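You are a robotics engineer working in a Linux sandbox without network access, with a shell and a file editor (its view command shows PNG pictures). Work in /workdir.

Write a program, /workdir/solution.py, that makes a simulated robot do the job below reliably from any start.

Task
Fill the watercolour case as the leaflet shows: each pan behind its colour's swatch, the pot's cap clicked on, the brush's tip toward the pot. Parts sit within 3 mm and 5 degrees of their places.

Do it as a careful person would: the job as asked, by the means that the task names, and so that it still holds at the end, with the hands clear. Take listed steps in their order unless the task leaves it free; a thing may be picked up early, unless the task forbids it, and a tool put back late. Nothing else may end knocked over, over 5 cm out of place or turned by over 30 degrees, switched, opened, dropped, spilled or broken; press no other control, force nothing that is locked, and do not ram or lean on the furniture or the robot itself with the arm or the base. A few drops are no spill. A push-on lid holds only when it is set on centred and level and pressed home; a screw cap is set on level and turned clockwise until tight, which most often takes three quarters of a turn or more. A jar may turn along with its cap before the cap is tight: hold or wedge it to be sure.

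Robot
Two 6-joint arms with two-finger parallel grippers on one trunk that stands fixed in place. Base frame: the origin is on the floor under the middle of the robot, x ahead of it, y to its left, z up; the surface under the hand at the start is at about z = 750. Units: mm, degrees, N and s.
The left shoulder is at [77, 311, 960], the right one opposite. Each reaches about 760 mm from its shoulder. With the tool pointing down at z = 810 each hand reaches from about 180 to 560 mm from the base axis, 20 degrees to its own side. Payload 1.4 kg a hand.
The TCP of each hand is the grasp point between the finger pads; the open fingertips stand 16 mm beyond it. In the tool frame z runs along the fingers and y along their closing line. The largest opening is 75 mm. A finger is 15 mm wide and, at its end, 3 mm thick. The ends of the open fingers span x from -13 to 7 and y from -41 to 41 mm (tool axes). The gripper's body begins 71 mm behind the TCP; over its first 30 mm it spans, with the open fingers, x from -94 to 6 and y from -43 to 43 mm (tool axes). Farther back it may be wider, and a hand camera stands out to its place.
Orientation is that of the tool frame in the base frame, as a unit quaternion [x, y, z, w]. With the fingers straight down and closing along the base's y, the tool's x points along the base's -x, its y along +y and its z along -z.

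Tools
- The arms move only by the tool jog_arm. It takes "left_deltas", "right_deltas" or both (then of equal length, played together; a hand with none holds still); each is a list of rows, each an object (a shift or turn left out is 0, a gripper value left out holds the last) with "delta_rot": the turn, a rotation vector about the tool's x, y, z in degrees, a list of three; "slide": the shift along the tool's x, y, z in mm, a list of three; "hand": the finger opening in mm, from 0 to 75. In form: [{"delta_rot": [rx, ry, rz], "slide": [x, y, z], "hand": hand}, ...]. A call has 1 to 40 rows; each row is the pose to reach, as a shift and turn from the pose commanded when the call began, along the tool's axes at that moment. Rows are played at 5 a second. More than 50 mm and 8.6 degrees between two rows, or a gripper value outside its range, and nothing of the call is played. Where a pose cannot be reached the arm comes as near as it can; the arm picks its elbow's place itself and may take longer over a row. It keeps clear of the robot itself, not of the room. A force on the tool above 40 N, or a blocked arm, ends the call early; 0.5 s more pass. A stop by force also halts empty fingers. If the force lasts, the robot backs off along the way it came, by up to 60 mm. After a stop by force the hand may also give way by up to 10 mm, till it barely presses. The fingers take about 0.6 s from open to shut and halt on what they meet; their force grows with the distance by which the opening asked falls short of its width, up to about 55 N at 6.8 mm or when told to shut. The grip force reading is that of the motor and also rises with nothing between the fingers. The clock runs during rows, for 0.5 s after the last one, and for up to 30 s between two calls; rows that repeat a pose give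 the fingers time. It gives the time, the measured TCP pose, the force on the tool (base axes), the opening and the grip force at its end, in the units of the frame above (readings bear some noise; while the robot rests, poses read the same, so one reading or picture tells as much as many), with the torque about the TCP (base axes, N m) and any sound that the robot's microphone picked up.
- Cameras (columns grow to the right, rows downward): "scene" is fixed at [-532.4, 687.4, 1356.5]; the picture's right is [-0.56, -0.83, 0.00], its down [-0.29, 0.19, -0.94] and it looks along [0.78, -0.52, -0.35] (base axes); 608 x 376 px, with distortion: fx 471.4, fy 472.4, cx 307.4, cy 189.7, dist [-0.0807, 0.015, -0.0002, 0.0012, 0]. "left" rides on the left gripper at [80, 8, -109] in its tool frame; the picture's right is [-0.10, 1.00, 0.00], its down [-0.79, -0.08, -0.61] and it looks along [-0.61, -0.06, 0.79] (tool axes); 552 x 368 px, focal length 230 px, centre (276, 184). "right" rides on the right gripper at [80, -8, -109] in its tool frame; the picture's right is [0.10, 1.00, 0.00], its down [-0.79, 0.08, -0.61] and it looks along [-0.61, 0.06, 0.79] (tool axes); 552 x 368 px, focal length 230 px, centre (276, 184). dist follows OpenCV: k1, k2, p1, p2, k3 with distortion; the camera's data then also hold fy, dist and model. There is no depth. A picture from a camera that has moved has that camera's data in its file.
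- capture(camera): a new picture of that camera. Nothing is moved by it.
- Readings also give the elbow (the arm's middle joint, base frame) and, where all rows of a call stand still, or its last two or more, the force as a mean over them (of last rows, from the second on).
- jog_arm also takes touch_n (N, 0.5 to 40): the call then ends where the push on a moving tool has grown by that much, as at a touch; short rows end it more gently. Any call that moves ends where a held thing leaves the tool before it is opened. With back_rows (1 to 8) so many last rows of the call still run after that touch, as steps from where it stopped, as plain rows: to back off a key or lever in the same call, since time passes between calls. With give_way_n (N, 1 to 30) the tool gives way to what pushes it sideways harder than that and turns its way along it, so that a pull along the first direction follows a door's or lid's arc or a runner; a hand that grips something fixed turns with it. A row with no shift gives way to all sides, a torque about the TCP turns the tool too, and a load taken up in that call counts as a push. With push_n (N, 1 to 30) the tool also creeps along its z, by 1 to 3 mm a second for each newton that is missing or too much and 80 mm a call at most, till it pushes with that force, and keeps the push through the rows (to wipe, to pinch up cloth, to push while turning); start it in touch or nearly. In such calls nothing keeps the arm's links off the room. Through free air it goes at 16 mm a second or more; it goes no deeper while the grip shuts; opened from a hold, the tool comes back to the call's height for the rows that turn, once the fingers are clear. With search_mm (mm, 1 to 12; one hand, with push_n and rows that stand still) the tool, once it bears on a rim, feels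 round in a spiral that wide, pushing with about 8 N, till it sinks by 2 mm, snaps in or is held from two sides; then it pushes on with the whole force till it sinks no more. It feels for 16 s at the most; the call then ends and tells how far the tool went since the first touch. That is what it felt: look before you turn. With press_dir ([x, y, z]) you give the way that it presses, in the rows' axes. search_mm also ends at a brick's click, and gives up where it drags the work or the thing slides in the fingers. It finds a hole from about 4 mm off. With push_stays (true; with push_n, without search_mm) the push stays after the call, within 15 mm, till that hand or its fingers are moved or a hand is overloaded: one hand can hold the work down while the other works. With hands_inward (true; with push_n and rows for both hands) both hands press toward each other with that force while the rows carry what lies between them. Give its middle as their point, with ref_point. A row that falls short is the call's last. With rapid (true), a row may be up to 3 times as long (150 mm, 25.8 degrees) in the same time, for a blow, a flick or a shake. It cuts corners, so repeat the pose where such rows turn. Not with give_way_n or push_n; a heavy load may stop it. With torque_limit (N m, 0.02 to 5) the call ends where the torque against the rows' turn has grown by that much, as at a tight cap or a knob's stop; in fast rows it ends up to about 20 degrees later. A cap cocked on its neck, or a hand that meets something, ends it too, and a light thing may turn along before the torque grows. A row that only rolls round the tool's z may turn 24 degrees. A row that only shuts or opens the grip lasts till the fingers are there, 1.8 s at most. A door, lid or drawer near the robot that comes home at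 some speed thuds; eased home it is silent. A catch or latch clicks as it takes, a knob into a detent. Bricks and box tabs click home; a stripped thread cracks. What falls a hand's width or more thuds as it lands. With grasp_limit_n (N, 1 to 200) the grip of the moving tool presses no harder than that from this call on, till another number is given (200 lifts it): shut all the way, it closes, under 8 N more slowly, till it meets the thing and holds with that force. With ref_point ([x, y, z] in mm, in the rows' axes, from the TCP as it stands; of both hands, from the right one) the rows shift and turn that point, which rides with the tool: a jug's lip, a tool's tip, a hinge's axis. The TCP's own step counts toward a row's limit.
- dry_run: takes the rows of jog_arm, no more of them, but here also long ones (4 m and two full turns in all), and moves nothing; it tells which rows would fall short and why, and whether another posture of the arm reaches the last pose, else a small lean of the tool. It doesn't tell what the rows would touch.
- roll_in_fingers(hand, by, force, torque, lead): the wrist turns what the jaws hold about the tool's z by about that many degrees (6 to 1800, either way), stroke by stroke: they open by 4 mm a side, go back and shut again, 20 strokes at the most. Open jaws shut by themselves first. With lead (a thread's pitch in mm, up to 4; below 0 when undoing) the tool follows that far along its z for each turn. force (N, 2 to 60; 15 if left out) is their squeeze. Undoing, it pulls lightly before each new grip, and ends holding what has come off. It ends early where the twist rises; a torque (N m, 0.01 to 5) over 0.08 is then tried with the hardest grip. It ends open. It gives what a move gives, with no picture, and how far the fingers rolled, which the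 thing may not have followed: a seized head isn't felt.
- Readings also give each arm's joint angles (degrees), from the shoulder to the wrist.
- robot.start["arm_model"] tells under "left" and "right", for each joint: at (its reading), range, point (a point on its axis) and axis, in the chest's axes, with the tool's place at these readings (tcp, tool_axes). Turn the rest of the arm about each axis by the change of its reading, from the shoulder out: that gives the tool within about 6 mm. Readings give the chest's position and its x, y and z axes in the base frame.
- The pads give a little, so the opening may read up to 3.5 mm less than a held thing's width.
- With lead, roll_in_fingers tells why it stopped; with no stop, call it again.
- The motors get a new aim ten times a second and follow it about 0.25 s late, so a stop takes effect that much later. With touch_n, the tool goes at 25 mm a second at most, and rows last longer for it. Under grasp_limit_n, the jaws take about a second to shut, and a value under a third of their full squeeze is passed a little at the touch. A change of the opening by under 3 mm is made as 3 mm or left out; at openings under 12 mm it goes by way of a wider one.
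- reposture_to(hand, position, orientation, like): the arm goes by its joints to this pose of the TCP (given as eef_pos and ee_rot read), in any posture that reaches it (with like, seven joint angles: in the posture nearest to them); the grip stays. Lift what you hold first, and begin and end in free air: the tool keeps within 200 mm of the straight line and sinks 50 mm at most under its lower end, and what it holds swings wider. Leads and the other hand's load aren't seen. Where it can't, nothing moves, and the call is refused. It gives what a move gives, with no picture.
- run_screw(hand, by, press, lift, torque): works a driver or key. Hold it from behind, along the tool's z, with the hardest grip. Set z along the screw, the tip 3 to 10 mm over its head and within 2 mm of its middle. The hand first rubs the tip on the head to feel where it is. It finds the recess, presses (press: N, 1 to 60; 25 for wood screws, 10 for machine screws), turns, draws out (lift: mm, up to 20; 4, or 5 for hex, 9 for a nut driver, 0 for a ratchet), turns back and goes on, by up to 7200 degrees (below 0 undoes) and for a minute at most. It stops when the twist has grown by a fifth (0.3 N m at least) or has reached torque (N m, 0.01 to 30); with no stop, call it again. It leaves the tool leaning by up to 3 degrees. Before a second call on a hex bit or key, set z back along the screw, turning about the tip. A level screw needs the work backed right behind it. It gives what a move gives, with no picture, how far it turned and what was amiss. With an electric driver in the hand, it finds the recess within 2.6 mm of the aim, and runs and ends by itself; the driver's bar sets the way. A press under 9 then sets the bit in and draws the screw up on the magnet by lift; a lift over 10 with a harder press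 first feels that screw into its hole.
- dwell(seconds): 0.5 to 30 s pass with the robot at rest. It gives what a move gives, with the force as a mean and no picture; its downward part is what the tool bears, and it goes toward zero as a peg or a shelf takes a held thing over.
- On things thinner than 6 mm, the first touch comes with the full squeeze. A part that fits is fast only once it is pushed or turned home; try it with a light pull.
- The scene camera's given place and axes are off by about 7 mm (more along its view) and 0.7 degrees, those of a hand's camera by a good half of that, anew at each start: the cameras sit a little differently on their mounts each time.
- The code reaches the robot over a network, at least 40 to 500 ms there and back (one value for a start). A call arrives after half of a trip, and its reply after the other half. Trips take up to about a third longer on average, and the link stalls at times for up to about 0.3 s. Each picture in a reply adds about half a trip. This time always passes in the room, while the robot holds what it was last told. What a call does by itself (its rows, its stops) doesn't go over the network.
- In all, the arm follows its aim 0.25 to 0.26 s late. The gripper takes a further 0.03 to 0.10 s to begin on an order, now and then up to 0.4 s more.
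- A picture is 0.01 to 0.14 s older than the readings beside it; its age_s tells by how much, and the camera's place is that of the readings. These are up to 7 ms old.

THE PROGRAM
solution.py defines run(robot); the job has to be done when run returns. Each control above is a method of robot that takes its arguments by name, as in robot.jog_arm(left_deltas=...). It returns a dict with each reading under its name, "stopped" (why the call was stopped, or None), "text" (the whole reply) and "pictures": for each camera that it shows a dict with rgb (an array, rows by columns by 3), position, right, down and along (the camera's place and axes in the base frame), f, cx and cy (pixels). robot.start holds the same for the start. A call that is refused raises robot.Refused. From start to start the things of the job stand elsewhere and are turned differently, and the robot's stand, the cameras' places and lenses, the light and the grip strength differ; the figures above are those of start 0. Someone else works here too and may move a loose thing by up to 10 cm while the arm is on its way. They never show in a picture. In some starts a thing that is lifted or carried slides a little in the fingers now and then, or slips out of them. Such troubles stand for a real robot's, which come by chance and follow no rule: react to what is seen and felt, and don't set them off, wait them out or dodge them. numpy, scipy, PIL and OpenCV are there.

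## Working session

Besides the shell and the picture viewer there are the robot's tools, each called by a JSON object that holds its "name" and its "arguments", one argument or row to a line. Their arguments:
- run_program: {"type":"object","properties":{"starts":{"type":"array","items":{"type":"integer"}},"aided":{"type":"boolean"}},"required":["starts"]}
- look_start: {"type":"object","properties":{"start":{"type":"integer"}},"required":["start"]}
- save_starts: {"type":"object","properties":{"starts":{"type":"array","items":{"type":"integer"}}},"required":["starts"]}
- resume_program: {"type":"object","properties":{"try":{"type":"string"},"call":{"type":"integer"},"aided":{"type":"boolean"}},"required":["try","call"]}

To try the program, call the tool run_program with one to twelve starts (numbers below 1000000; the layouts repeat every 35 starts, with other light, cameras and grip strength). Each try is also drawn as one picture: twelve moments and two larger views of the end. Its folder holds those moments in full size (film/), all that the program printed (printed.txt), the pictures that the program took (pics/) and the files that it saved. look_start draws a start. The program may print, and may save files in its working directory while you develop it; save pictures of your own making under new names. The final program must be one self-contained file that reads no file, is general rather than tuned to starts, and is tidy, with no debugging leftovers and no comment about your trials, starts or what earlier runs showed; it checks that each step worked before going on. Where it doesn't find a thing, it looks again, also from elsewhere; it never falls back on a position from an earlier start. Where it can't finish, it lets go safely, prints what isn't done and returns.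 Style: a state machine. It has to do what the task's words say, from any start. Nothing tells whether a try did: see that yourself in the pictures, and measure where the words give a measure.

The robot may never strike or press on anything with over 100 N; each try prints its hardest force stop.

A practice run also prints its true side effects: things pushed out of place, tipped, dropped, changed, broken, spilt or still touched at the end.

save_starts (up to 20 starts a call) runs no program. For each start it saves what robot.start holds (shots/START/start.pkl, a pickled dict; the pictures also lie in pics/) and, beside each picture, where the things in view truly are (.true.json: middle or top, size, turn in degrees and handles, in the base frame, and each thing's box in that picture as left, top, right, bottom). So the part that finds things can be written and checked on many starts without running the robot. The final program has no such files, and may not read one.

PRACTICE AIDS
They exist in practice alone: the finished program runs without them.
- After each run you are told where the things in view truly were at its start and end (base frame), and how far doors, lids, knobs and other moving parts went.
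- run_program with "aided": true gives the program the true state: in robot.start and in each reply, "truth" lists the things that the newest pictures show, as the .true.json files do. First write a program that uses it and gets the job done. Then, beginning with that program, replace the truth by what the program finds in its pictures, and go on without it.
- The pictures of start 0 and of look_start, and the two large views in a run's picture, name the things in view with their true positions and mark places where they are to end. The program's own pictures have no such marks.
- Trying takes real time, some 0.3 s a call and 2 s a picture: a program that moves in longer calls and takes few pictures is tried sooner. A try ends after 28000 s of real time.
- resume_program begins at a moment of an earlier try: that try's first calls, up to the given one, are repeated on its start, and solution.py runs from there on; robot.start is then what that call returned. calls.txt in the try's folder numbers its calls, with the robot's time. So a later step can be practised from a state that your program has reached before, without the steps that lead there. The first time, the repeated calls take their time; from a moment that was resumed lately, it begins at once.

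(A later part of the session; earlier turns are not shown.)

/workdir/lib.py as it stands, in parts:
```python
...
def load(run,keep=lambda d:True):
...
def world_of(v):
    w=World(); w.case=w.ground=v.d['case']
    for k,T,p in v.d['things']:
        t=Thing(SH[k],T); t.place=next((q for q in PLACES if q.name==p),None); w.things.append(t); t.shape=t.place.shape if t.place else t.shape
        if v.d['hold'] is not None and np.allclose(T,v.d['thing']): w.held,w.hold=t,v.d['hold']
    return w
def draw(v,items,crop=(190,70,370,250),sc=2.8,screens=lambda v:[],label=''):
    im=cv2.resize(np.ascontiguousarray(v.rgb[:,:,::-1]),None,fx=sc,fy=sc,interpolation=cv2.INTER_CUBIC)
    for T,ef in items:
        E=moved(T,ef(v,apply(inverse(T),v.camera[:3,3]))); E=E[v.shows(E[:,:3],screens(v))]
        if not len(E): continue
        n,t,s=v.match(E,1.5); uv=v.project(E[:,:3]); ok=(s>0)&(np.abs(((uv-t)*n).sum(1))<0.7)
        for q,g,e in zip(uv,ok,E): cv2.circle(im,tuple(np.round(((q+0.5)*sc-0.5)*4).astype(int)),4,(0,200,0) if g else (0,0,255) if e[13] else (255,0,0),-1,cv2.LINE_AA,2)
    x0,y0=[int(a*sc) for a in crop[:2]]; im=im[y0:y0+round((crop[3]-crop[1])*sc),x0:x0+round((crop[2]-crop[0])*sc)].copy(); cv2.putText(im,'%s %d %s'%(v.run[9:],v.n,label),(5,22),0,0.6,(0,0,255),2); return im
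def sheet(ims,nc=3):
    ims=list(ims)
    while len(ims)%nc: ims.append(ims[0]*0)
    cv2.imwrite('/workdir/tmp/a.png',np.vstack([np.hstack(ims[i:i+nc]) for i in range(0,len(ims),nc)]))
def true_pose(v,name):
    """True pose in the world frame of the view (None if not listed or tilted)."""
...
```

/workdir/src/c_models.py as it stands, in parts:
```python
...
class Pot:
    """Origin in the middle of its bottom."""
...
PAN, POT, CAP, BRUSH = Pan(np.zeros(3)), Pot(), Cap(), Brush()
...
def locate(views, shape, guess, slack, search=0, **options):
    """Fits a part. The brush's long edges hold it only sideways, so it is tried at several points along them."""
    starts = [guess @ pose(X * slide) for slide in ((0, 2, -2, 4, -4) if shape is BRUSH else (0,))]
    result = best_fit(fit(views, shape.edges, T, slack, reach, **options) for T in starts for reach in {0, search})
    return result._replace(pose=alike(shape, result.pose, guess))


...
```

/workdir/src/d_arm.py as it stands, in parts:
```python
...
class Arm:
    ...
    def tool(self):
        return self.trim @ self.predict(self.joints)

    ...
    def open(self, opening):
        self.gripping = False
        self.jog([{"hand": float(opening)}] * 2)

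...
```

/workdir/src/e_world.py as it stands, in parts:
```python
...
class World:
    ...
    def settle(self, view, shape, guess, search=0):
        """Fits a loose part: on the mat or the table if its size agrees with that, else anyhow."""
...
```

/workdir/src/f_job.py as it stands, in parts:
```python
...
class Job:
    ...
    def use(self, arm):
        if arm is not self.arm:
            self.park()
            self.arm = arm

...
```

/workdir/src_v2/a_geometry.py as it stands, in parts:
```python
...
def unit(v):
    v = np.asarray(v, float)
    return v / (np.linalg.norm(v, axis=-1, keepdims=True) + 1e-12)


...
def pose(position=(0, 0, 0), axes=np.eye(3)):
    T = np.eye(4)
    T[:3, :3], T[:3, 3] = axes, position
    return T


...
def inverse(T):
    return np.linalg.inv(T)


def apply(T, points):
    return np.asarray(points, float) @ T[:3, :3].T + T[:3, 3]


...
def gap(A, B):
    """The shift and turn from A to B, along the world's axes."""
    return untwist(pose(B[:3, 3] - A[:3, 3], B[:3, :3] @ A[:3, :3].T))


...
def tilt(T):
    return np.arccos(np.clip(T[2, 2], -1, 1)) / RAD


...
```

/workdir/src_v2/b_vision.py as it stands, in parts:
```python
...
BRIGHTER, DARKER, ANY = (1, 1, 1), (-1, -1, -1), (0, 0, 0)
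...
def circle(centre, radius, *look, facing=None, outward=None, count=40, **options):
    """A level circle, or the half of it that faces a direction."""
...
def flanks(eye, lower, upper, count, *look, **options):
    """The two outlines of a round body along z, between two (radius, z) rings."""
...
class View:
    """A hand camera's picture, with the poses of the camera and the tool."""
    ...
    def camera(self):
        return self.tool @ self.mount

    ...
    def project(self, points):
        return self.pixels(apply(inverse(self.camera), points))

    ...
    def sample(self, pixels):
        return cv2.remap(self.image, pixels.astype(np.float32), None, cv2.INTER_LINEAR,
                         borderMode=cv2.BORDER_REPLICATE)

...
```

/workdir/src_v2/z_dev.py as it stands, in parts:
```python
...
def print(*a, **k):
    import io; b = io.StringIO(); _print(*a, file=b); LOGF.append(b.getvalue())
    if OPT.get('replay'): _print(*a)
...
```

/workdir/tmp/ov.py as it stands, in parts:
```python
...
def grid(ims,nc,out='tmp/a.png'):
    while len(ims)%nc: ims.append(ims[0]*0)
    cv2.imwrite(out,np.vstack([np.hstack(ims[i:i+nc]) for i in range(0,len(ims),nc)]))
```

```bash
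cd /workdir; grep -n "water pot" runs/024_start130/log.txt | head; awk '/PLAN water pot/{f=1} f' runs/024_start130/log.txt | head -70 | cut -c1-200
```

```text
30:   water pot [ 103.3 -198.1   -8.6   13.7] n3 c0.00
235:== PLAN water pot right cost 5.3 pitch 40 open 54  cpu 4.3
236:== PICK water pot #389 t 614.0
243:== PUT water pot #405 t 643.9
265:== RECOVER water pot #445 t 682.4
266:== SET_ASIDE water pot #446 t 684.7
268:== SEARCH water pot #453 t 695.4
271: ! searched water pot [-140 -10 -12 -26 -4 167] true ([423.0, -10.0, 776.0], 122.0, 18) err[0.0 -0.5 1.1] TILT18
272:== PLAN water pot right cost 3.7 pitch 24 open 54  cpu 3.3
273:== PICK water pot #457 t 704.1
== PLAN water pot right cost 5.3 pitch 40 open 54  cpu 4.3
== PICK water pot #389 t 614.0
   #394 none q0.82 s0.10 reloc [103.3 -200.4 -11.1 13.7] t1 q1.00/0.79 fz-11.7 miss [-0.8 -3.8 49.0] err[0.6 -2.4 -3.0]
   #396 none q0.81 s0.05 reloc [101.5 -201.3 -10.5 13.7] t1 q0.88/0.65 fz-10.8 miss [2.6 -0.6 14.6] err[-1.2 -3.3 -2.4]
   #398 none q0.81 s0.05 reloc [93.6 -204.8 -8.9 13.7] t1 q0.78/0.61 fz-10.8 miss [5.5 -1.2 -6.7] err[-9.0 -6.6 -0.8]
   #400 none q0.80 s0.05 reloc [94.8 -203.9 -8.2 13.6] t1 q0.76/0.61 fz-8.1 miss [-2.0 -0.2 -3.6] err[-7.8 -5.6 -0.1]
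   #402 none q0.81 s0.05 reloc [94.6 -204.0 -8.1 13.6] t1 q0.75/0.60 fz-8.0 miss [-1.7 0.1 -1.2] err[-8.1 -5.7 0.0]
   #404 none q0.74 s0.05 hold [0.1 1.0 -0.5] q0.68/0.53 w 38.8 err[-8.8 -4.3 -0.7]
== PUT water pot #405 t 643.9
   #407 A2.0 q0.90 s0.32 hold [0.3 0.8 -0.3] q0.60/0.47 at [-1.6 3.2 28.0 0.0 -0.1 0.7] err[-9.0 0.0 2.1]
   #409 A1.6 q0.82 s0.25 SLIP [0.3 0.8 -0.1] q0.75/0.57 at [1.3 -3.8 13.7 -0.4 -0.2 0.1] err[-8.1 -1.9 1.8]
   #411 A1.6 q0.81 s0.25 hold [0.0 0.6 0.5] q0.65/0.52 at [2.7 -2.1 15.1 -0.2 -0.9 0.1] err[-7.9 -1.2 1.2] TILT2
   #413 A0.8 q0.83 s0.26 hold [0.5 0.7 0.1] q0.69/0.55 at [0.7 -0.6 13.2 -0.3 -0.2 0.2] err[-7.6 -1.6 1.3] TILT2
   #415 A0.1 q0.81 s0.26 hold [0.5 0.7 0.0] q0.69/0.55 at [0.7 -0.5 13.0 -0.3 0.0 0.3] err[-7.6 -1.6 1.1] TILT2
   #417 A0.3 q0.84 s0.26 hold [0.7 0.8 -0.4] q0.74/0.58 at [-0.4 0.0 11.8 -0.3 0.3 0.3] err[-7.5 -2.1 0.9] TILT2
   #419 A1.5 q0.87 s0.24 hold [1.2 0.9 -1.8] q0.76/0.57 at [7.0 2.0 10.8 0.0 -0.8 -0.2] err[-7.6 -2.1 0.9] TILT2
   #421 A1.4 q0.86 s0.22 SLIP [-2.8 3.8 8.3] q0.50/0.46 at [14.8 3.4 8.2 1.3 -12.7 -0.4] err[-6.3 -1.2 -2.3]
   #423 A0.6 q0.89 s0.33 SLIP [-2.8 -0.6 7.5] q0.72/0.56 at [0.1 0.9 13.2 -0.6 1.0 -0.6] err[-8.8 -2.1 3.2]
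   #425 A0.6 q0.89 s0.33 hold [-2.3 -0.2 6.6] q0.71/0.60 at [-0.8 0.8 12.8 -0.4 0.9 -0.7] err[-9.7 -2.3 2.9]
   #427 A0.3 q0.89 s0.33 hold [-2.3 -0.3 6.7] q0.67/0.57 at [-1.5 0.5 13.0 -0.5 0.9 -0.4] err[-9.5 -2.5 3.1]
   #429 A2.4 q0.90 s0.33 hold [-2.7 -1.1 7.0] q0.72/0.61 at [-0.4 0.3 12.5 -0.3 -0.6 0.2] err[-8.9 -2.7 2.6] TILT2
   #431 A1.5 q0.91 s0.32 SLIP [-1.5 -5.9 5.7] q0.88/0.66 at [0.9 0.7 11.8 0.0 0.1 0.2] err[-8.4 -2.5 1.9]
   #433 A0.5 q0.87 s0.31 hold [-1.3 -6.1 5.5] q0.83/0.61 at [1.1 0.6 11.8 0.0 -0.2 0.2] err[-8.3 -2.6 1.9]
   #435 A0.1 q0.88 s0.31 hold [-1.2 -6.2 5.4] q0.78/0.61 at [1.3 0.6 11.8 0.1 -0.6 0.2] err[-8.3 -2.6 1.9] TILT2
   #437 A0.7 q0.89 s0.31 hold [-1.3 -6.2 5.5] q0.76/0.61 at [1.5 0.6 11.7 0.2 -0.9 0.2] err[-8.1 -1.6 1.8] TILT2
   #439 A0.4 q0.88 s0.31 hold [-1.3 -6.2 5.6] q0.83/0.63 at [1.6 0.5 11.6 0.2 -1.3 0.2] err[-8.2 -1.7 1.7] TILT3
   #441 A0.3 q0.88 s0.31 hold [-1.4 -6.3 5.8] q0.76/0.60 at [1.5 0.5 11.7 0.2 -1.3 0.2] err[-8.2 -1.8 1.7] TILT3
   #443 A2.2 q0.87 s0.30 hold [-1.8 -6.7 6.8] q0.85/0.64 at [1.5 0.5 11.7 0.4 -1.7 0.2] err[-8.4 -1.9 1.7] TILT3
   #445 A1.1 q0.87 s0.27 SLIP [-16.8 -14.0 28.7] q0.72/0.58 at [5.2 -1.0 9.8 0.3 -21.1 -0.1] err[-4.9 -1.3 1.4] TILT20
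put: the part does not go in
== RECOVER water pot #445 t 682.4
== SET_ASIDE water pot #446 t 684.7
   #453 none q0.74 s0.12 RELOC FAILED [-148.1 -10.9 -7.5 0.2] t29 q0.26/0.17 fz-4.9 err[-11.6 -0.9 3.9] TILT18
== SEARCH water pot #453 t 695.4
   #455 A0.8 q0.80 s0.53
   #457 A1.4 q0.87 s0.59
 ! searched water pot [-140 -10 -12 -26 -4 167] true ([423.0, -10.0, 776.0], 122.0, 18) err[0.0 -0.5 1.1] TILT18
== PLAN water pot right cost 3.7 pitch 24 open 54  cpu 3.3
== PICK water pot #457 t 704.1
   #460 A1.2 q0.90 s0.31 reloc [-142.6 -7.4 -16.6 166.8] t17 q0.96/0.80 fz-16.1 miss [-2.6 -1.0 50.4] err[-2.0 2.2 -3.4] TILT18
   #462 A2.5 q0.88 s0.28 reloc [-142.8 -8.0 -15.4 166.9] t17 q0.92/0.78 fz-15.3 miss [-2.6 -0.1 15.1] err[-2.0 1.6 -2.2] TILT18
   #464 A0.8 q0.84 s0.23 reloc [-142.9 -6.7 -16.4 167.0] t17 q0.88/0.70 fz-15.9 miss [-0.7 -0.8 0.2] err[-2.1 2.5 -3.2] TILT18
   #466 A0.5 q0.83 s0.22 hold [-0.7 -0.3 0.7] q0.88/0.67 w 39.0 err[-2.7 2.3 -3.8] TILT17
== PUT water pot #467 t 726.4
   #470 A2.0 q0.88 s0.53 SLIP [-2.2 2.8 4.4] q0.90/0.70 at [0.5 2.0 28.4 0.8 -4.0 0.4] err[2.7 0.5 -1.5] TILT2
put: out of reach
== RECOVER water pot #470 t 733.0
   #473 A2.0 q0.93 s0.64
== PUT water pot #473 t 738.0
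put: out of reach
== RECOVER water pot #473 t 738.0
== SET_ASIDE water pot #474 t 740.3
   #481 A0.3 q0.78 s0.33 reloc [-155.5 -8.5 -18.7 0.4] t0 q0.92/0.71 fz-21.8 err[-0.6 -1.5 0.4]
== PLAN water pot right cost 3.8 pitch 24 open 54  cpu 4.6
== PICK water pot #481 t 750.1
   #484 A1.5 q0.95 s0.32 reloc [-154.2 -8.4 -18.9 0.4] t0 q0.96/0.78 fz-21.3 miss [-0.5 1.3 46.5] err[0.7 -1.4 0.2]
   #486 A1.7 q0.90 s0.23 reloc [-153.6 -9.1 -19.3 0.4] t0 q0.72/0.61 fz-22.6 miss [-0.4 -1.0 14.8] err[1.4 -2.0 -0.2]
   #488 A0.7 q0.87 s0.21 reloc [-152.5 -9.9 -18.8 0.4] t0 q0.65/0.57 fz-22.3 miss [0.3 0.4 -0.7] err[2.4 -2.9 0.3]
   #490 A0.4 q0.83 s0.21 hold [0.0 -0.1 -0.7] q0.81/0.63 w 38.8 err[1.4 -2.1 -1.7]
== PUT water pot #491 t 772.0
   #494 A2.4 q0.89 s0.53 SLIP [-1.4 0.9 -0.9] q0.92/0.71 at [-0.5 3.0 28.7 0.4 0.5 0.5] err[-1.7 -0.3 0.8]
   #496 A0.9 q0.85 s0.46 hold [-2.0 1.2 -0.9] q0.83/0.73 at [-1.2 -0.6 10.1 0.0 0.4 -0.2] err[-1.3 -0.8 0.2]
   #498 A0.8 q0.86 s0.49 hold [-2.3 1.3 -0.7] q0.89/0.72 at [2.1 0.5 15.6 0.2 -0.3 -0.1] err[-1.3 -0.8 0.7]
   #500 A0.4 q0.86 s0.47 hold [-2.1 1.3 -0.8] q0.81/0.68 at [-0.7 -0.6 11.3 0.1 0.2 -0.2] err[-0.9 -0.8 0.4]
   #502 A0.4 q0.86 s0.48 hold [-2.2 1.3 -0.8] q0.85/0.68 at [-0.8 -0.7 11.7 0.1 0.1 -0.2] err[-1.0 -0.9 0.8]
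   #504 A0.7 q0.86 s0.49 hold [-2.3 1.3 -0.7] q0.90/0.71 at [1.1 0.0 14.7 0.2 -0.3 -0.2] err[-1.3 -0.3 0.8]
   #506 A0.9 q0.84 s0.43 hold [-2.3 1.3 -0.8] q0.93/0.71 at [-0.7 -0.6 2.1 0.0 0.2 -0.2] err[-0.9 -0.8 0.2]
== CHECK water pot #509 t 795.3
   #510 A0.6 q0.87 s0.56 sits water pot [-0.1 -0.2 -0.1 0.0 0.0 0.0] q0.90/0.84 seated 0.84 askew 0.86 err[-0.4 -0.4 0.0]
== PLAN pot cap right cost 5.3 pitch 34 open 57  cpu 6.3
```

```bash
cd /workdir; cat > tmp/p1.py <<'E'
exec(open('/workdir/lib.py').read())
V=load('024_start130',lambda d:390<d['n']<412)
ims=[]
for n,v in V.items():
    if n not in (394,396,398,400,403,407): continue
    T=v.d['thing']; Tt=true_pose(v,'water pot')
    print(n,v.d['state'],v.d['place'],Tt is not None and gap(Tt,T))
    ims.append(draw(v,[(T,POT.edges)],crop=(150,40,410,260),sc=2.2,screens=View.hand))
sheet(ims,3)
print(list(V))
E
OMP_NUM_THREADS=1 python tmp/p1.py
```

```text
394 pick water pot [ -0.63  -2.72  -0.5    0.     0.   148.65]
396 pick water pot [  0.25  -2.43  -3.05   0.97   0.54 148.65]
398 pick water pot [ -1.54  -3.31  -2.41   0.95   0.45 148.65]
400 pick water pot [ -9.43  -6.71  -0.79   1.18   1.23 148.65]
407 put water pot [  60.4  -106.62  -34.04    1.13    1.28  161.63]
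[394, 396, 398, 400, 402, 404, 407, 409, 411]
```

View /workdir/tmp/a.png

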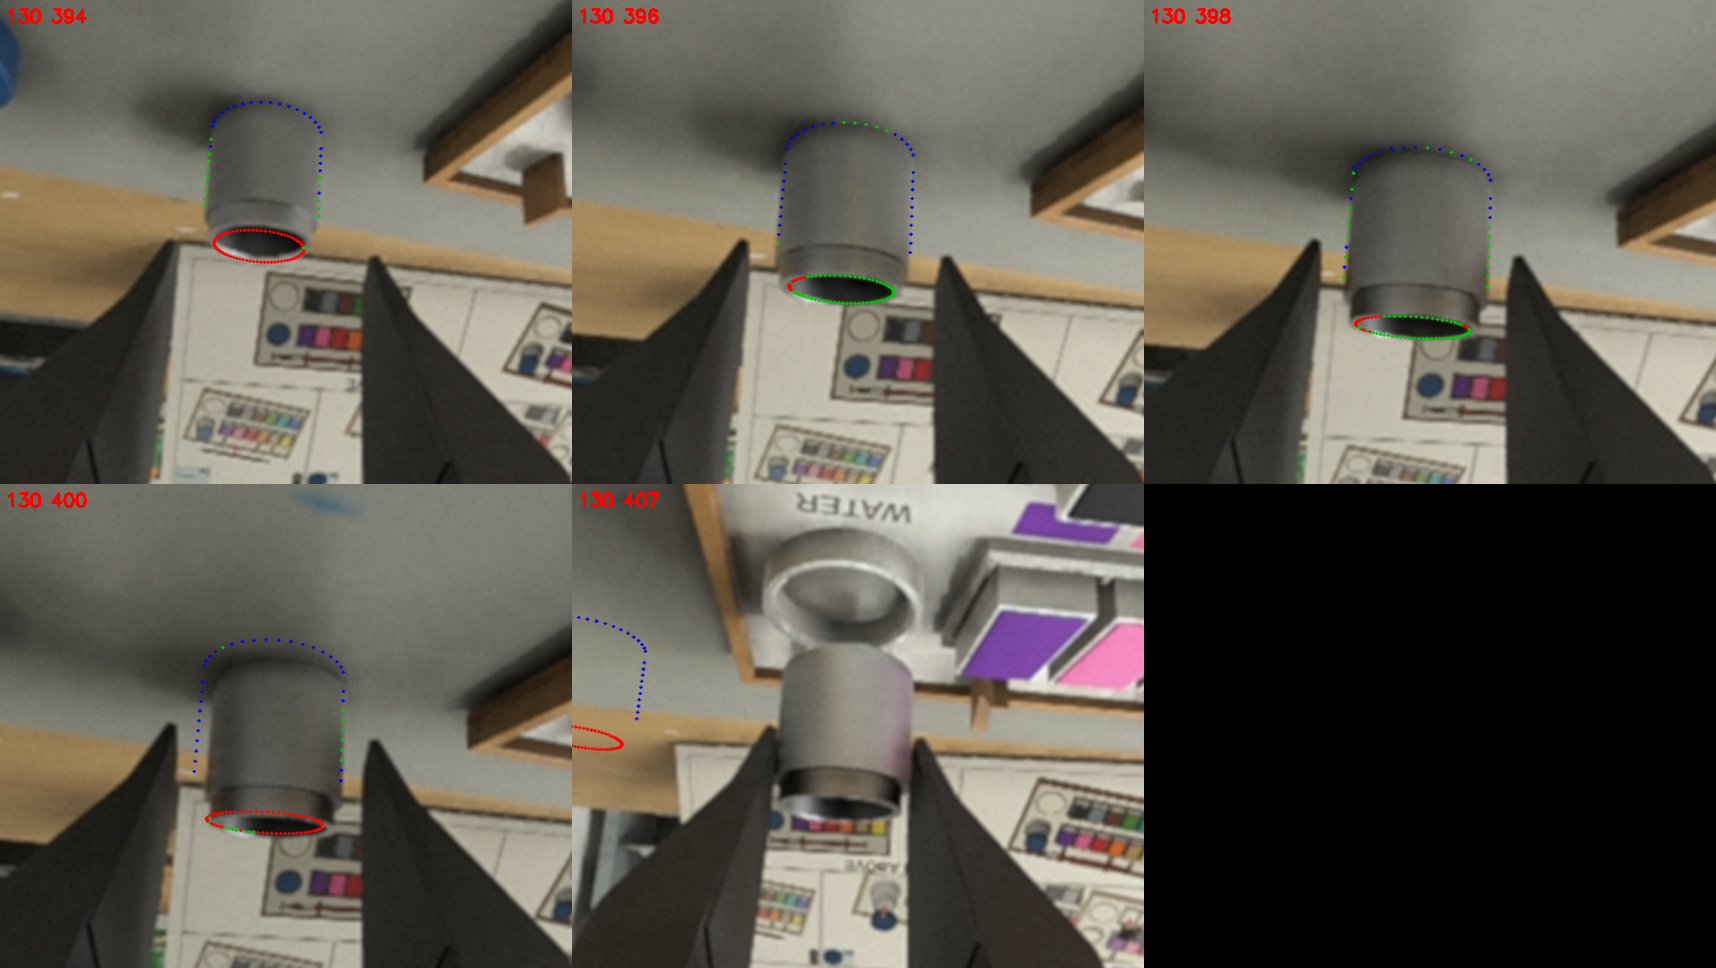

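```bash
cd /workdir; cat > tmp/p2.py <<'E'
exec(open('/workdir/lib.py').read())
ims=[]
for run in sorted(glob.glob('runs/02[14]_*')):
    run=run[5:]
    V=load(run,lambda d:d['place']=='water pot' and d['state'] in('pick','put'))
    vs=[v for v in V.values() if v.d['state']=='pick']; vp=[v for v in V.values() if v.d['state']=='put']
    for v in (vs[1],vp[0]):
        T=v.d['thing'] if v.d['hold'] is None else v.tool@v.d['hold']
        c=v.project(apply(T,Z*24)).astype(int)
        ims.append(draw(v,[],crop=(c[0]-65,c[1]-65,c[0]+65,c[1]+65),sc=2.2,label='p%.0f'%(180-tilt(v.tool))))
sheet(ims,6)
E
OMP_NUM_THREADS=1 python tmp/p2.py
```

```text
Traceback (most recent call last):
  File "/workdir/tmp/p2.py", line 7, in <module>
    for v in (vs[1],vp[0]):
                    ~~^^^
IndexError: list index out of range
```

View /workdir/tmp/a.png

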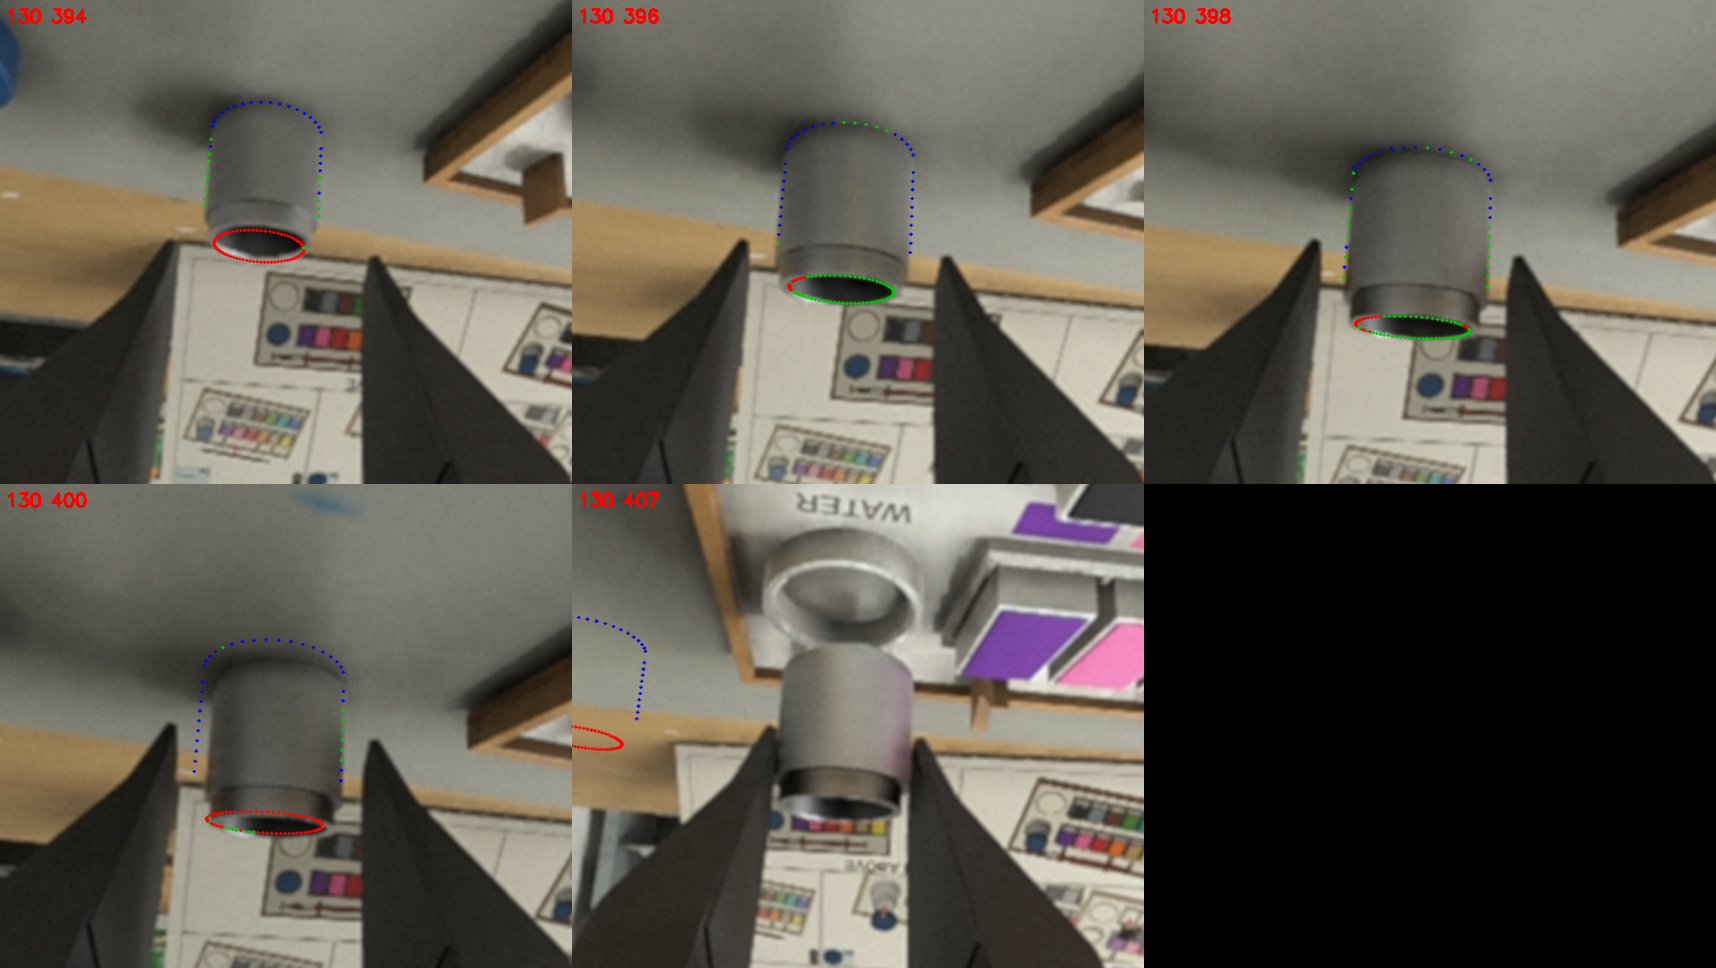

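```bash
cd /workdir; sed -i 's/for v in (vs\[1\],vp\[0\]):/for v in vs[1:2]+vp[:1]:/' tmp/p2.py; OMP_NUM_THREADS=1 python tmp/p2.py
```

```text
(no output)
```

View /workdir/tmp/a.png

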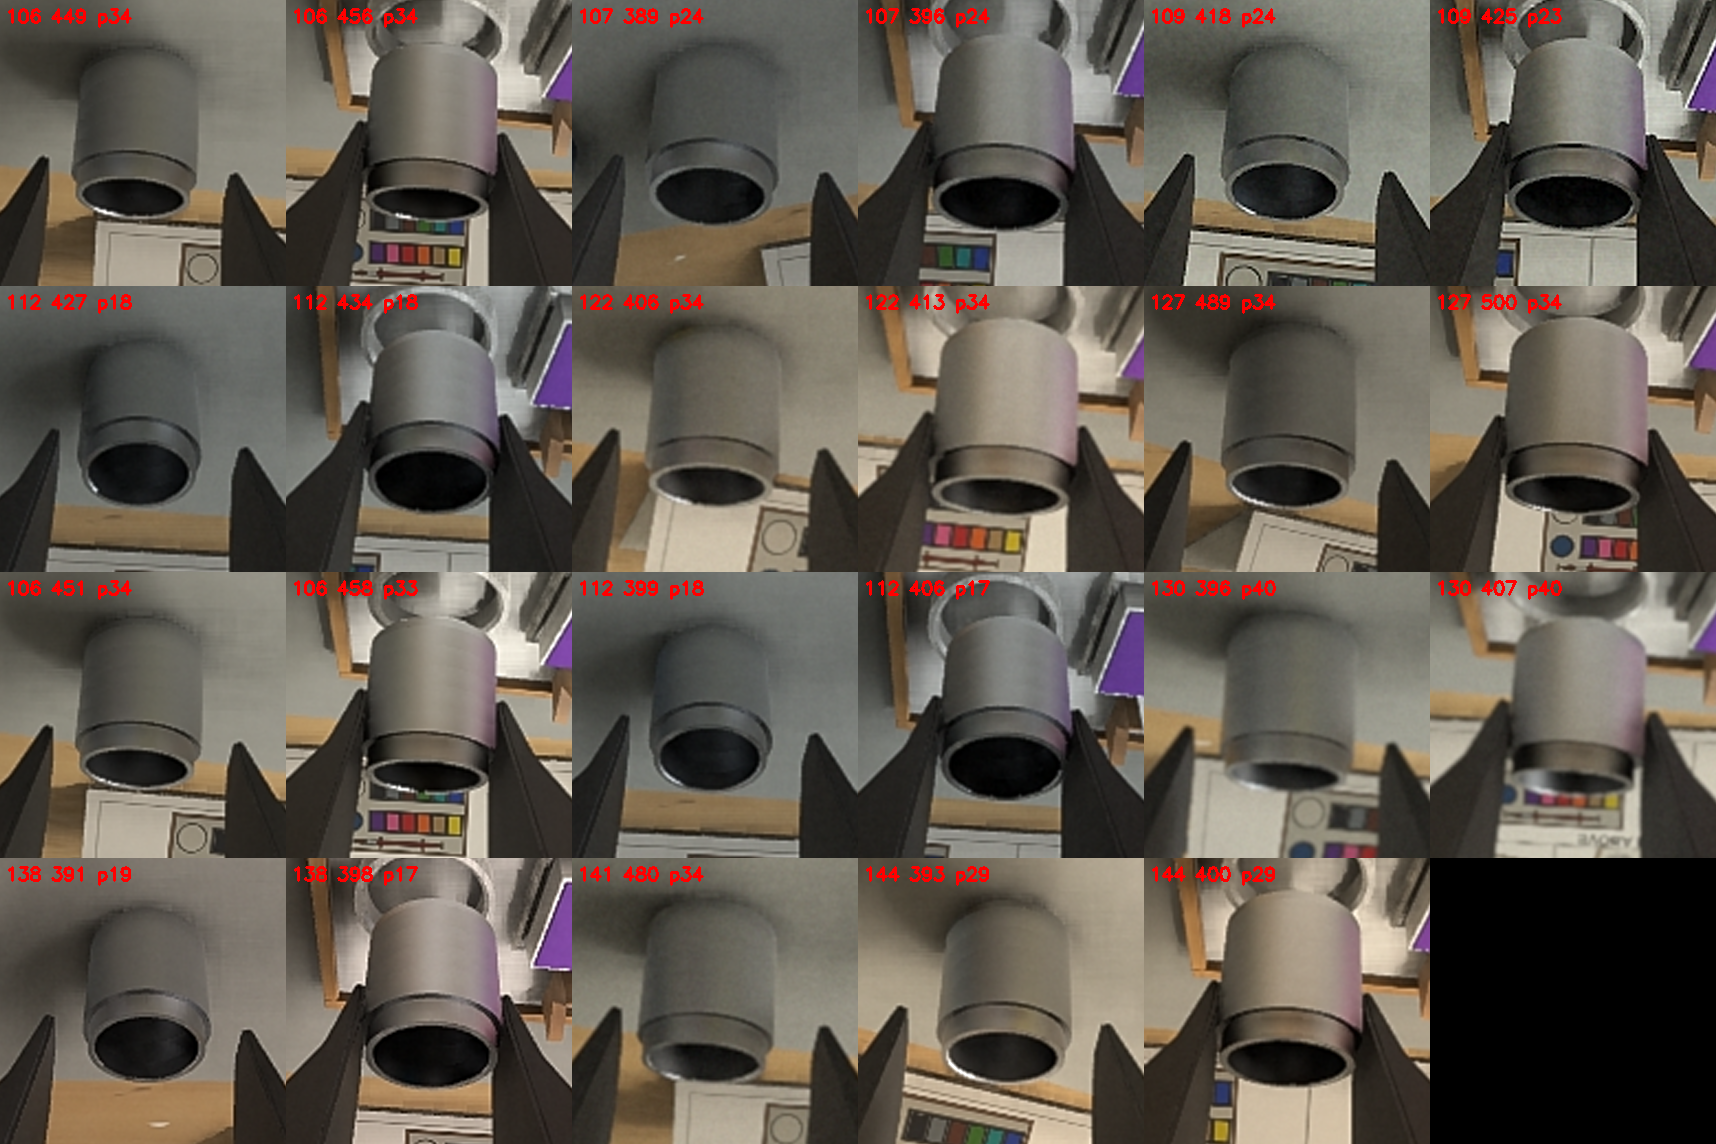

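```bash
cd /workdir; cat > tmp/p3.py <<'E'
exec(open('/workdir/lib.py').read())
ALL=[]
for run in sorted(glob.glob('runs/02[124]_*')+glob.glob('runs/01[5-9]_*')):
    run=run[5:]
    try: V=load(run,lambda d:d['place']=='water pot' and d['state'] in('pick','put','check','set_aside'))
    except Exception as e: print(run,e); continue
    for v in V.values():
        v.T=true_pose(v,'water pot')
        ALL.append(v)
pickle.dump([(v.__dict__) for v in ALL],open('tmp/pots.pkl','wb'))
print(len(ALL),sum(v.T is not None for v in ALL),sum(v.T is not None and v.anchored for v in ALL))
E
OMP_NUM_THREADS=1 python tmp/p3.py
cat > tmp/p4.py <<'E'
exec(open('/workdir/lib.py').read())
ALL=[]
for d in pickle.load(open('tmp/pots.pkl','rb')):
    v=View.__new__(View); v.__dict__=d; ALL.append(v)
# mean brightness along the facing meridian, and across the neck
import collections
zs=np.arange(-6,46,0.25); P=collections.defaultdict(list); N=collections.defaultdict(list)
for v in ALL:
    if v.T is None or not v.anchored: continue
    r=locate([v],POT,v.T,(1,1,1,.5,.5,.5))
    if r.quality<0.85: continue
    eye=apply(inverse(r.pose),v.camera[:3,3]); a=np.arctan2(eye[1],eye[0]); pit=int(round((180-tilt(v.tool))/8))*8
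    prof=np.mean([v.sample(v.project(apply(r.pose,np.c_[20*np.cos(a+b)+0*zs,20*np.sin(a+b)+0*zs,zs]))[None])[0].mean(1) for b in np.linspace(-.5,.5,9)],0)
    P[pit].append(prof/np.median(prof))
import matplotlib; matplotlib.use('agg'); import matplotlib.pyplot as plt
f,ax=plt.subplots(figsize=(12,5))
for k in sorted(P): ax.plot(zs,np.mean(P[k],0),label='%d (%d)'%(k,len(P[k])))
ax.legend(); ax.set_xticks(range(-6,46,2)); ax.grid(); f.savefig('tmp/a.png',dpi=80)
E
OMP_NUM_THREADS=1 python tmp/p4.py
```

```text
244 232 165Traceback (most recent call last):
  File "/workdir/tmp/p4.py", line 15, in <module>
    import matplotlib; matplotlib.use('agg'); import matplotlib.pyplot as plt
    ^^^^^^^^^^^^^^^^^
ModuleNotFoundError: No module named 'matplotlib'
```

```bash
cd /workdir; python - <<'E'
s=open('tmp/p4.py').read()
s=s[:s.index('import matplotlib')]+'''
for k in sorted(P):
    m=np.mean(P[k],0); d=np.gradient(m,zs); print(k,len(P[k]),'fall at',zs[(zs>28)&(zs<38)][d[(zs>28)&(zs<38)].argmin()],'rise at',zs[(zs>28)&(zs<40)][d[(zs>28)&(zs<40)].argmax()], m[(zs>30)&(zs<40)][::2], '\\n   bottom', m[(zs>-4)&(zs<4)][::2])
'''
open('tmp/p4.py','w').write(s)
E
OMP_NUM_THREADS=1 python tmp/p4.py
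```

```text
16 37 fall at 36.5 rise at 38.25 [1.03 1.03 1.03 1.02 1.02 1.02 1.02 1.02 1.02 1.02 1.02 0.99 0.88 0.71 0.59 0.59 0.67 0.74 0.77 0.78] 
   bottom [0.71 0.71 0.7  0.68 0.66 0.65 0.64 0.65 0.69 0.75 0.85 0.95 1.01 1.04 1.05 1.05]
24 51 fall at 36.25 rise at 37.75 [1.02 1.02 1.02 1.02 1.02 1.02 1.02 1.01 1.01 1.02 1.01 0.96 0.83 0.67 0.61 0.68 0.75 0.79 0.8  0.8 ] 
   bottom [0.76 0.73 0.72 0.7  0.69 0.68 0.68 0.68 0.71 0.77 0.87 0.95 1.   1.02 1.02 1.03]
32 53 fall at 36.25 rise at 37.25 [1.01 1.01 1.01 1.01 1.01 1.01 1.   1.   1.   1.01 1.01 0.95 0.77 0.61 0.66 0.75 0.78 0.79 0.79 0.8 ] 
   bottom [0.86 0.81 0.77 0.74 0.73 0.72 0.7  0.68 0.67 0.7  0.79 0.88 0.92 0.94 0.95 0.96]
```

```bash
cd /workdir; cat > tmp/p5.py <<'E'
exec(open('/workdir/lib.py').read())
ALL=[]
for d in pickle.load(open('tmp/pots.pkl','rb')):
    v=View.__new__(View); v.__dict__=d; ALL.append(v)
old=Pot.edges
def mk(wb,ws,wn,wf,zb=0.9,zs=36.2):
    def edges(self, view, eye):
        return np.vstack([circle(Z * 43, 15.6, BRIGHTER, count=72, rim=1.8),
                          circle(Z * zs, 20, DARKER, facing=eye, outward=Z, weight=ws, sure=False,count=56),
                          circle(Z * zb, 20, ANY, facing=eye, outward=-Z, weight=wb, sure=False),
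                          flanks(eye, (17.4, 38.5), (17.4, 42.5), 3, ANY, weight=wn, sure=False),
                          flanks(eye, (20, 3), (20, 35), 10, ANY, weight=wf, sure=False)])
    return edges
rng=np.random.default_rng(0)
def test(name):
    out={}
    for v in ALL:
        if v.T is None: continue
        held=v.d['hold'] is not None
        if held and not v.anchored: continue
        if v.d['state']=='check': continue
        pit=180-tilt(v.tool); rng=np.random.default_rng(v.n)
        w=world_of(v); res=[]
        for k in range(3):
            g=v.T@pose(rng.normal(size=3)*(3,3,1))
            if held:
                g=pose(unit((v.T[:3,3]-v.camera[:3,3]))*rng.normal()*4)@v.T
                r=locate([v],POT,g,(5,5,5,1,1,1),0,reaches=(4,3,2,2),screens=lambda v:[])
            else: r=w.settle(v,POT,g,12)
            res.append(np.r_[apply(r.pose,Z*21)-apply(v.T,Z*21),r.quality])
        res=np.array(res); d=unit((v.T[:3,3]-v.camera[:3,3])*(X+Y))
        out.setdefault(('held' if held else 'anch' if v.anchored else 'loose',pit>37,pit>27),[]).append(np.c_[res[:,:3]@d,res[:,:3]@np.cross(Z,d),res[:,2],res[:,3],np.ptp(res[:,:3]@d)+0*res[:,0]])
    print(name)
    for k in sorted(out):
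        a=np.vstack(out[k]); print('  ',k,len(a)//3,'mean',a.mean(0),'sd',a.std(0)[:3],'max',np.abs(a).max(0)[[0,1,2,4]])
for a in sys.argv[1:]:
    Pot.edges=old if a=='old' else mk(*eval(a)); test(a)
E
(OMP_NUM_THREADS=1 python tmp/p5.py old "0.7,0.8,0.7,0.7" > tmp/o1.txt &  OMP_NUM_THREADS=1 python tmp/p5.py "1,1,1,1" "0.7,0.8,0.01,1" > tmp/o2.txt; wait; cat tmp/o1.txt tmp/o2.txt)
```

```text
old
   ('anch', np.False_, np.False_) 5 mean [-1.57 -0.11 -0.02  0.85  0.02] sd [1.37 0.83 0.44] max [3.66 1.47 0.79 0.07]
   ('anch', np.False_, np.True_) 7 mean [-0.01 -0.76 -0.21  0.97  0.01] sd [0.2  0.14 0.18] max [0.36 0.92 0.57 0.02]
   ('held', np.False_, np.False_) 78 mean [-0.36 -0.38  0.36  0.96  0.55] sd [0.84 0.48 0.8 ] max [4.09 1.98 3.98 4.6 ]
   ('held', np.False_, np.True_) 48 mean [-0.98 -0.27  0.47  0.94  1.13] sd [1.43 0.58 0.6 ] max [10.54  1.78  3.22  8.03]
   ('held', np.True_, np.True_) 8 mean [ 0.08 -0.29 -0.2   0.66  4.27] sd [2.83 0.39 0.62] max [8.25 1.24 1.25 9.66]
   ('loose', np.False_, np.False_) 37 mean [-0.56 -3.25 -0.85  0.95  0.1 ] sd [0.78 1.82 0.87] max [2.07 6.39 4.24 1.95]
   ('loose', np.False_, np.True_) 18 mean [-1.03 -2.44 -0.07  0.95  0.28] sd [1.13 1.25 0.79] max [3.61 3.83 1.62 3.68]
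   ('loose', np.True_, np.True_) 5 mean [-3.13 -2.4  -1.94  0.84  0.9 ] sd [3.79 0.78 0.77] max [10.48  3.59  3.09  2.47]
0.7,0.8,0.7,0.7
   ('anch', np.False_, np.False_) 5 mean [-1.45 -0.14 -0.07  0.86  0.19] sd [1.26 0.8  0.42] max [3.38 1.46 0.74 0.83]
   ('anch', np.False_, np.True_) 7 mean [-0.08 -0.77 -0.19  0.97  0.01] sd [0.28 0.13 0.19] max [0.53 0.92 0.54 0.03]
   ('held', np.False_, np.False_) 78 mean [ 0.04 -0.37  0.17  0.95  0.24] sd [0.62 0.48 0.71] max [2.8  1.94 3.92 1.27]
   ('held', np.False_, np.True_) 48 mean [-0.51 -0.26  0.33  0.94  0.63] sd [1.14 0.58 0.55] max [8.4  1.76 2.7  8.38]
   ('held', np.True_, np.True_) 8 mean [ 0.36 -0.22 -0.32  0.65  0.4 ] sd [0.67 0.29 0.4 ] max [1.58 0.66 0.92 1.43]
   ('loose', np.False_, np.False_) 37 mean [-0.33 -3.27 -0.98  0.95  0.1 ] sd [0.79 1.8  0.8 ] max [1.92 6.39 3.71 1.6 ]
   ('loose', np.False_, np.True_) 18 mean [-1.   -2.45 -0.09  0.96  0.09] sd [1.07 1.25 0.75] max [3.03 3.81 1.62 1.18]
   ('loose', np.True_, np.True_) 5 mean [-4.1  -2.08 -1.72  0.79  2.  ] sd [2.98 1.2  0.81] max [8.66 3.49 2.97 4.92]
1,1,1,1
   ('anch', np.False_, np.False_) 5 mean [-1.09 -0.19 -0.3   0.86  0.21] sd [1.07 0.76 0.42] max [2.93 1.45 0.85 0.75]
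   ('anch', np.False_, np.True_) 7 mean [-0.24 -0.8  -0.14  0.97  0.02] sd [0.23 0.13 0.26] max [0.6  0.97 0.5  0.05]
   ('held', np.False_, np.False_) 78 mean [ 0.06 -0.33  0.16  0.95  0.26] sd [0.64 0.48 0.7 ] max [3.75 1.87 3.93 4.29]
   ('held', np.False_, np.True_) 48 mean [-0.38 -0.25  0.3   0.94  0.51] sd [1.14 0.58 0.54] max [8.62 1.8  2.74 8.64]
   ('held', np.True_, np.True_) 8 mean [ 0.52 -0.14 -0.36  0.65  0.23] sd [0.58 0.29 0.38] max [1.33 0.56 0.96 0.84]
   ('loose', np.False_, np.False_) 37 mean [-0.16 -3.28 -1.09  0.95  0.12] sd [0.82 1.82 0.79] max [1.9  6.54 4.48 2.1 ]
   ('loose', np.False_, np.True_) 18 mean [-0.73 -2.48 -0.17  0.96  0.06] sd [1.15 1.24 0.71] max [2.74 3.85 1.67 0.24]
   ('loose', np.True_, np.True_) 5 mean [-3.88 -1.69 -1.77  0.78  2.64] sd [2.86 1.67 0.88] max [9.45 2.76 2.87 7.32]
0.7,0.8,0.01,1
   ('anch', np.False_, np.False_) 5 mean [-0.93 -0.24 -0.38  0.86  0.02] sd [0.71 0.74 0.57] max [1.6  1.47 0.92 0.05]
   ('anch', np.False_, np.True_) 7 mean [-0.1  -0.8  -0.19  0.97  0.02] sd [0.13 0.13 0.22] max [0.35 0.98 0.58 0.09]
   ('held', np.False_, np.False_) 78 mean [-0.   -0.35  0.19  0.95  0.22] sd [0.57 0.48 0.69] max [2.47 1.92 3.88 1.17]
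   ('held', np.False_, np.True_) 48 mean [-0.37 -0.24  0.29  0.94  0.43] sd [1.06 0.59 0.53] max [8.67 1.8  2.8  8.68]
   ('held', np.True_, np.True_) 8 mean [ 0.6  -0.12 -0.37  0.65  0.33] sd [0.61 0.29 0.39] max [1.41 0.56 0.95 0.93]
   ('loose', np.False_, np.False_) 37 mean [-0.18 -3.28 -1.08  0.95  0.09] sd [0.79 1.81 0.82] max [1.78 6.31 4.59 2.29]
   ('loose', np.False_, np.True_) 18 mean [-0.76 -2.49 -0.17  0.96  0.02] sd [1.03 1.24 0.8 ] max [2.47 3.86 1.76 0.04]
   ('loose', np.True_, np.True_) 5 mean [-3.95 -1.92 -1.74  0.78  3.42] sd [3.66 1.65 0.99] max [9.09 3.54 3.13 9.05]
```

```bash
cd /workdir; cat > tmp/p6.py <<'E'
sys_argv=[]
import sys; sys.argv=sys.argv[:1]
exec(open('/workdir/tmp/p5.py').read())
Pot.edges=mk(0.7,0.8,0.01,1)
ims=[]
for v in ALL:
    if v.run=='024_start130' and v.n in (396,398,400,402):
        w=world_of(v); d=unit((v.T[:3,3]-v.camera[:3,3])); seen=[]
        for s in (-8,-4,0,4):
            r=w.settle(v,POT,pose(d*s)@v.T,12); print(v.n,s,gap(v.T,r.pose)[:5],r.quality.round(2),r.score.round(3))
            if s in (-8,4):
                c=v.project(apply(r.pose,Z*24)).astype(int)
                ims.append(draw(v,[(r.pose,POT.edges)],crop=(c[0]-55,c[1]-55,c[0]+55,c[1]+55),sc=3.8,label='%d'%s))
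sheet(ims,4)
E
OMP_NUM_THREADS=1 python tmp/p6.py
```

```text
396 -8 [-1.77 -3.46 -2.34 -0.15  0.54] 0.88 0.633
396 -4 [-1.71 -3.44 -2.35 -0.15  0.54] 0.88 0.629
396 0 [-1.92 -3.51 -2.28 -0.17  0.54] 0.85 0.623
396 4 [-1.95 -3.52 -2.27 -0.15  0.52] 0.85 0.627
398 -8 [-7.26 -6.03 -1.2  -0.81  0.93] 0.75 0.544
398 -4 [-7.48 -6.15 -1.13 -0.84  0.92] 0.72 0.542
398 0 [-7.38 -6.09 -1.17 -0.81  0.92] 0.75 0.542
398 4 [-7.66 -6.27 -1.08 -0.89  0.91] 0.74 0.546
400 -8 [ 0.17 -2.08 -1.91 -0.42  0.55] 0.76 0.583
400 -4 [ 0.25 -2.05 -1.93 -0.42  0.55] 0.76 0.585
400 0 [ 0.26 -2.07 -1.93 -0.47  0.56] 0.76 0.582
400 4 [ 0.22 -2.07 -1.93 -0.44  0.55] 0.76 0.585
402 -8 [-8.03 -5.77 -0.1  -0.9   0.95] 0.71 0.531
402 -4 [ 0.01 -2.01 -2.01 -0.27  0.41] 0.79 0.569
402 0 [-0.05 -2.02 -2.   -0.25  0.43] 0.81 0.574
402 4 [-0.02 -2.02 -2.01 -0.28  0.44] 0.79 0.568
```

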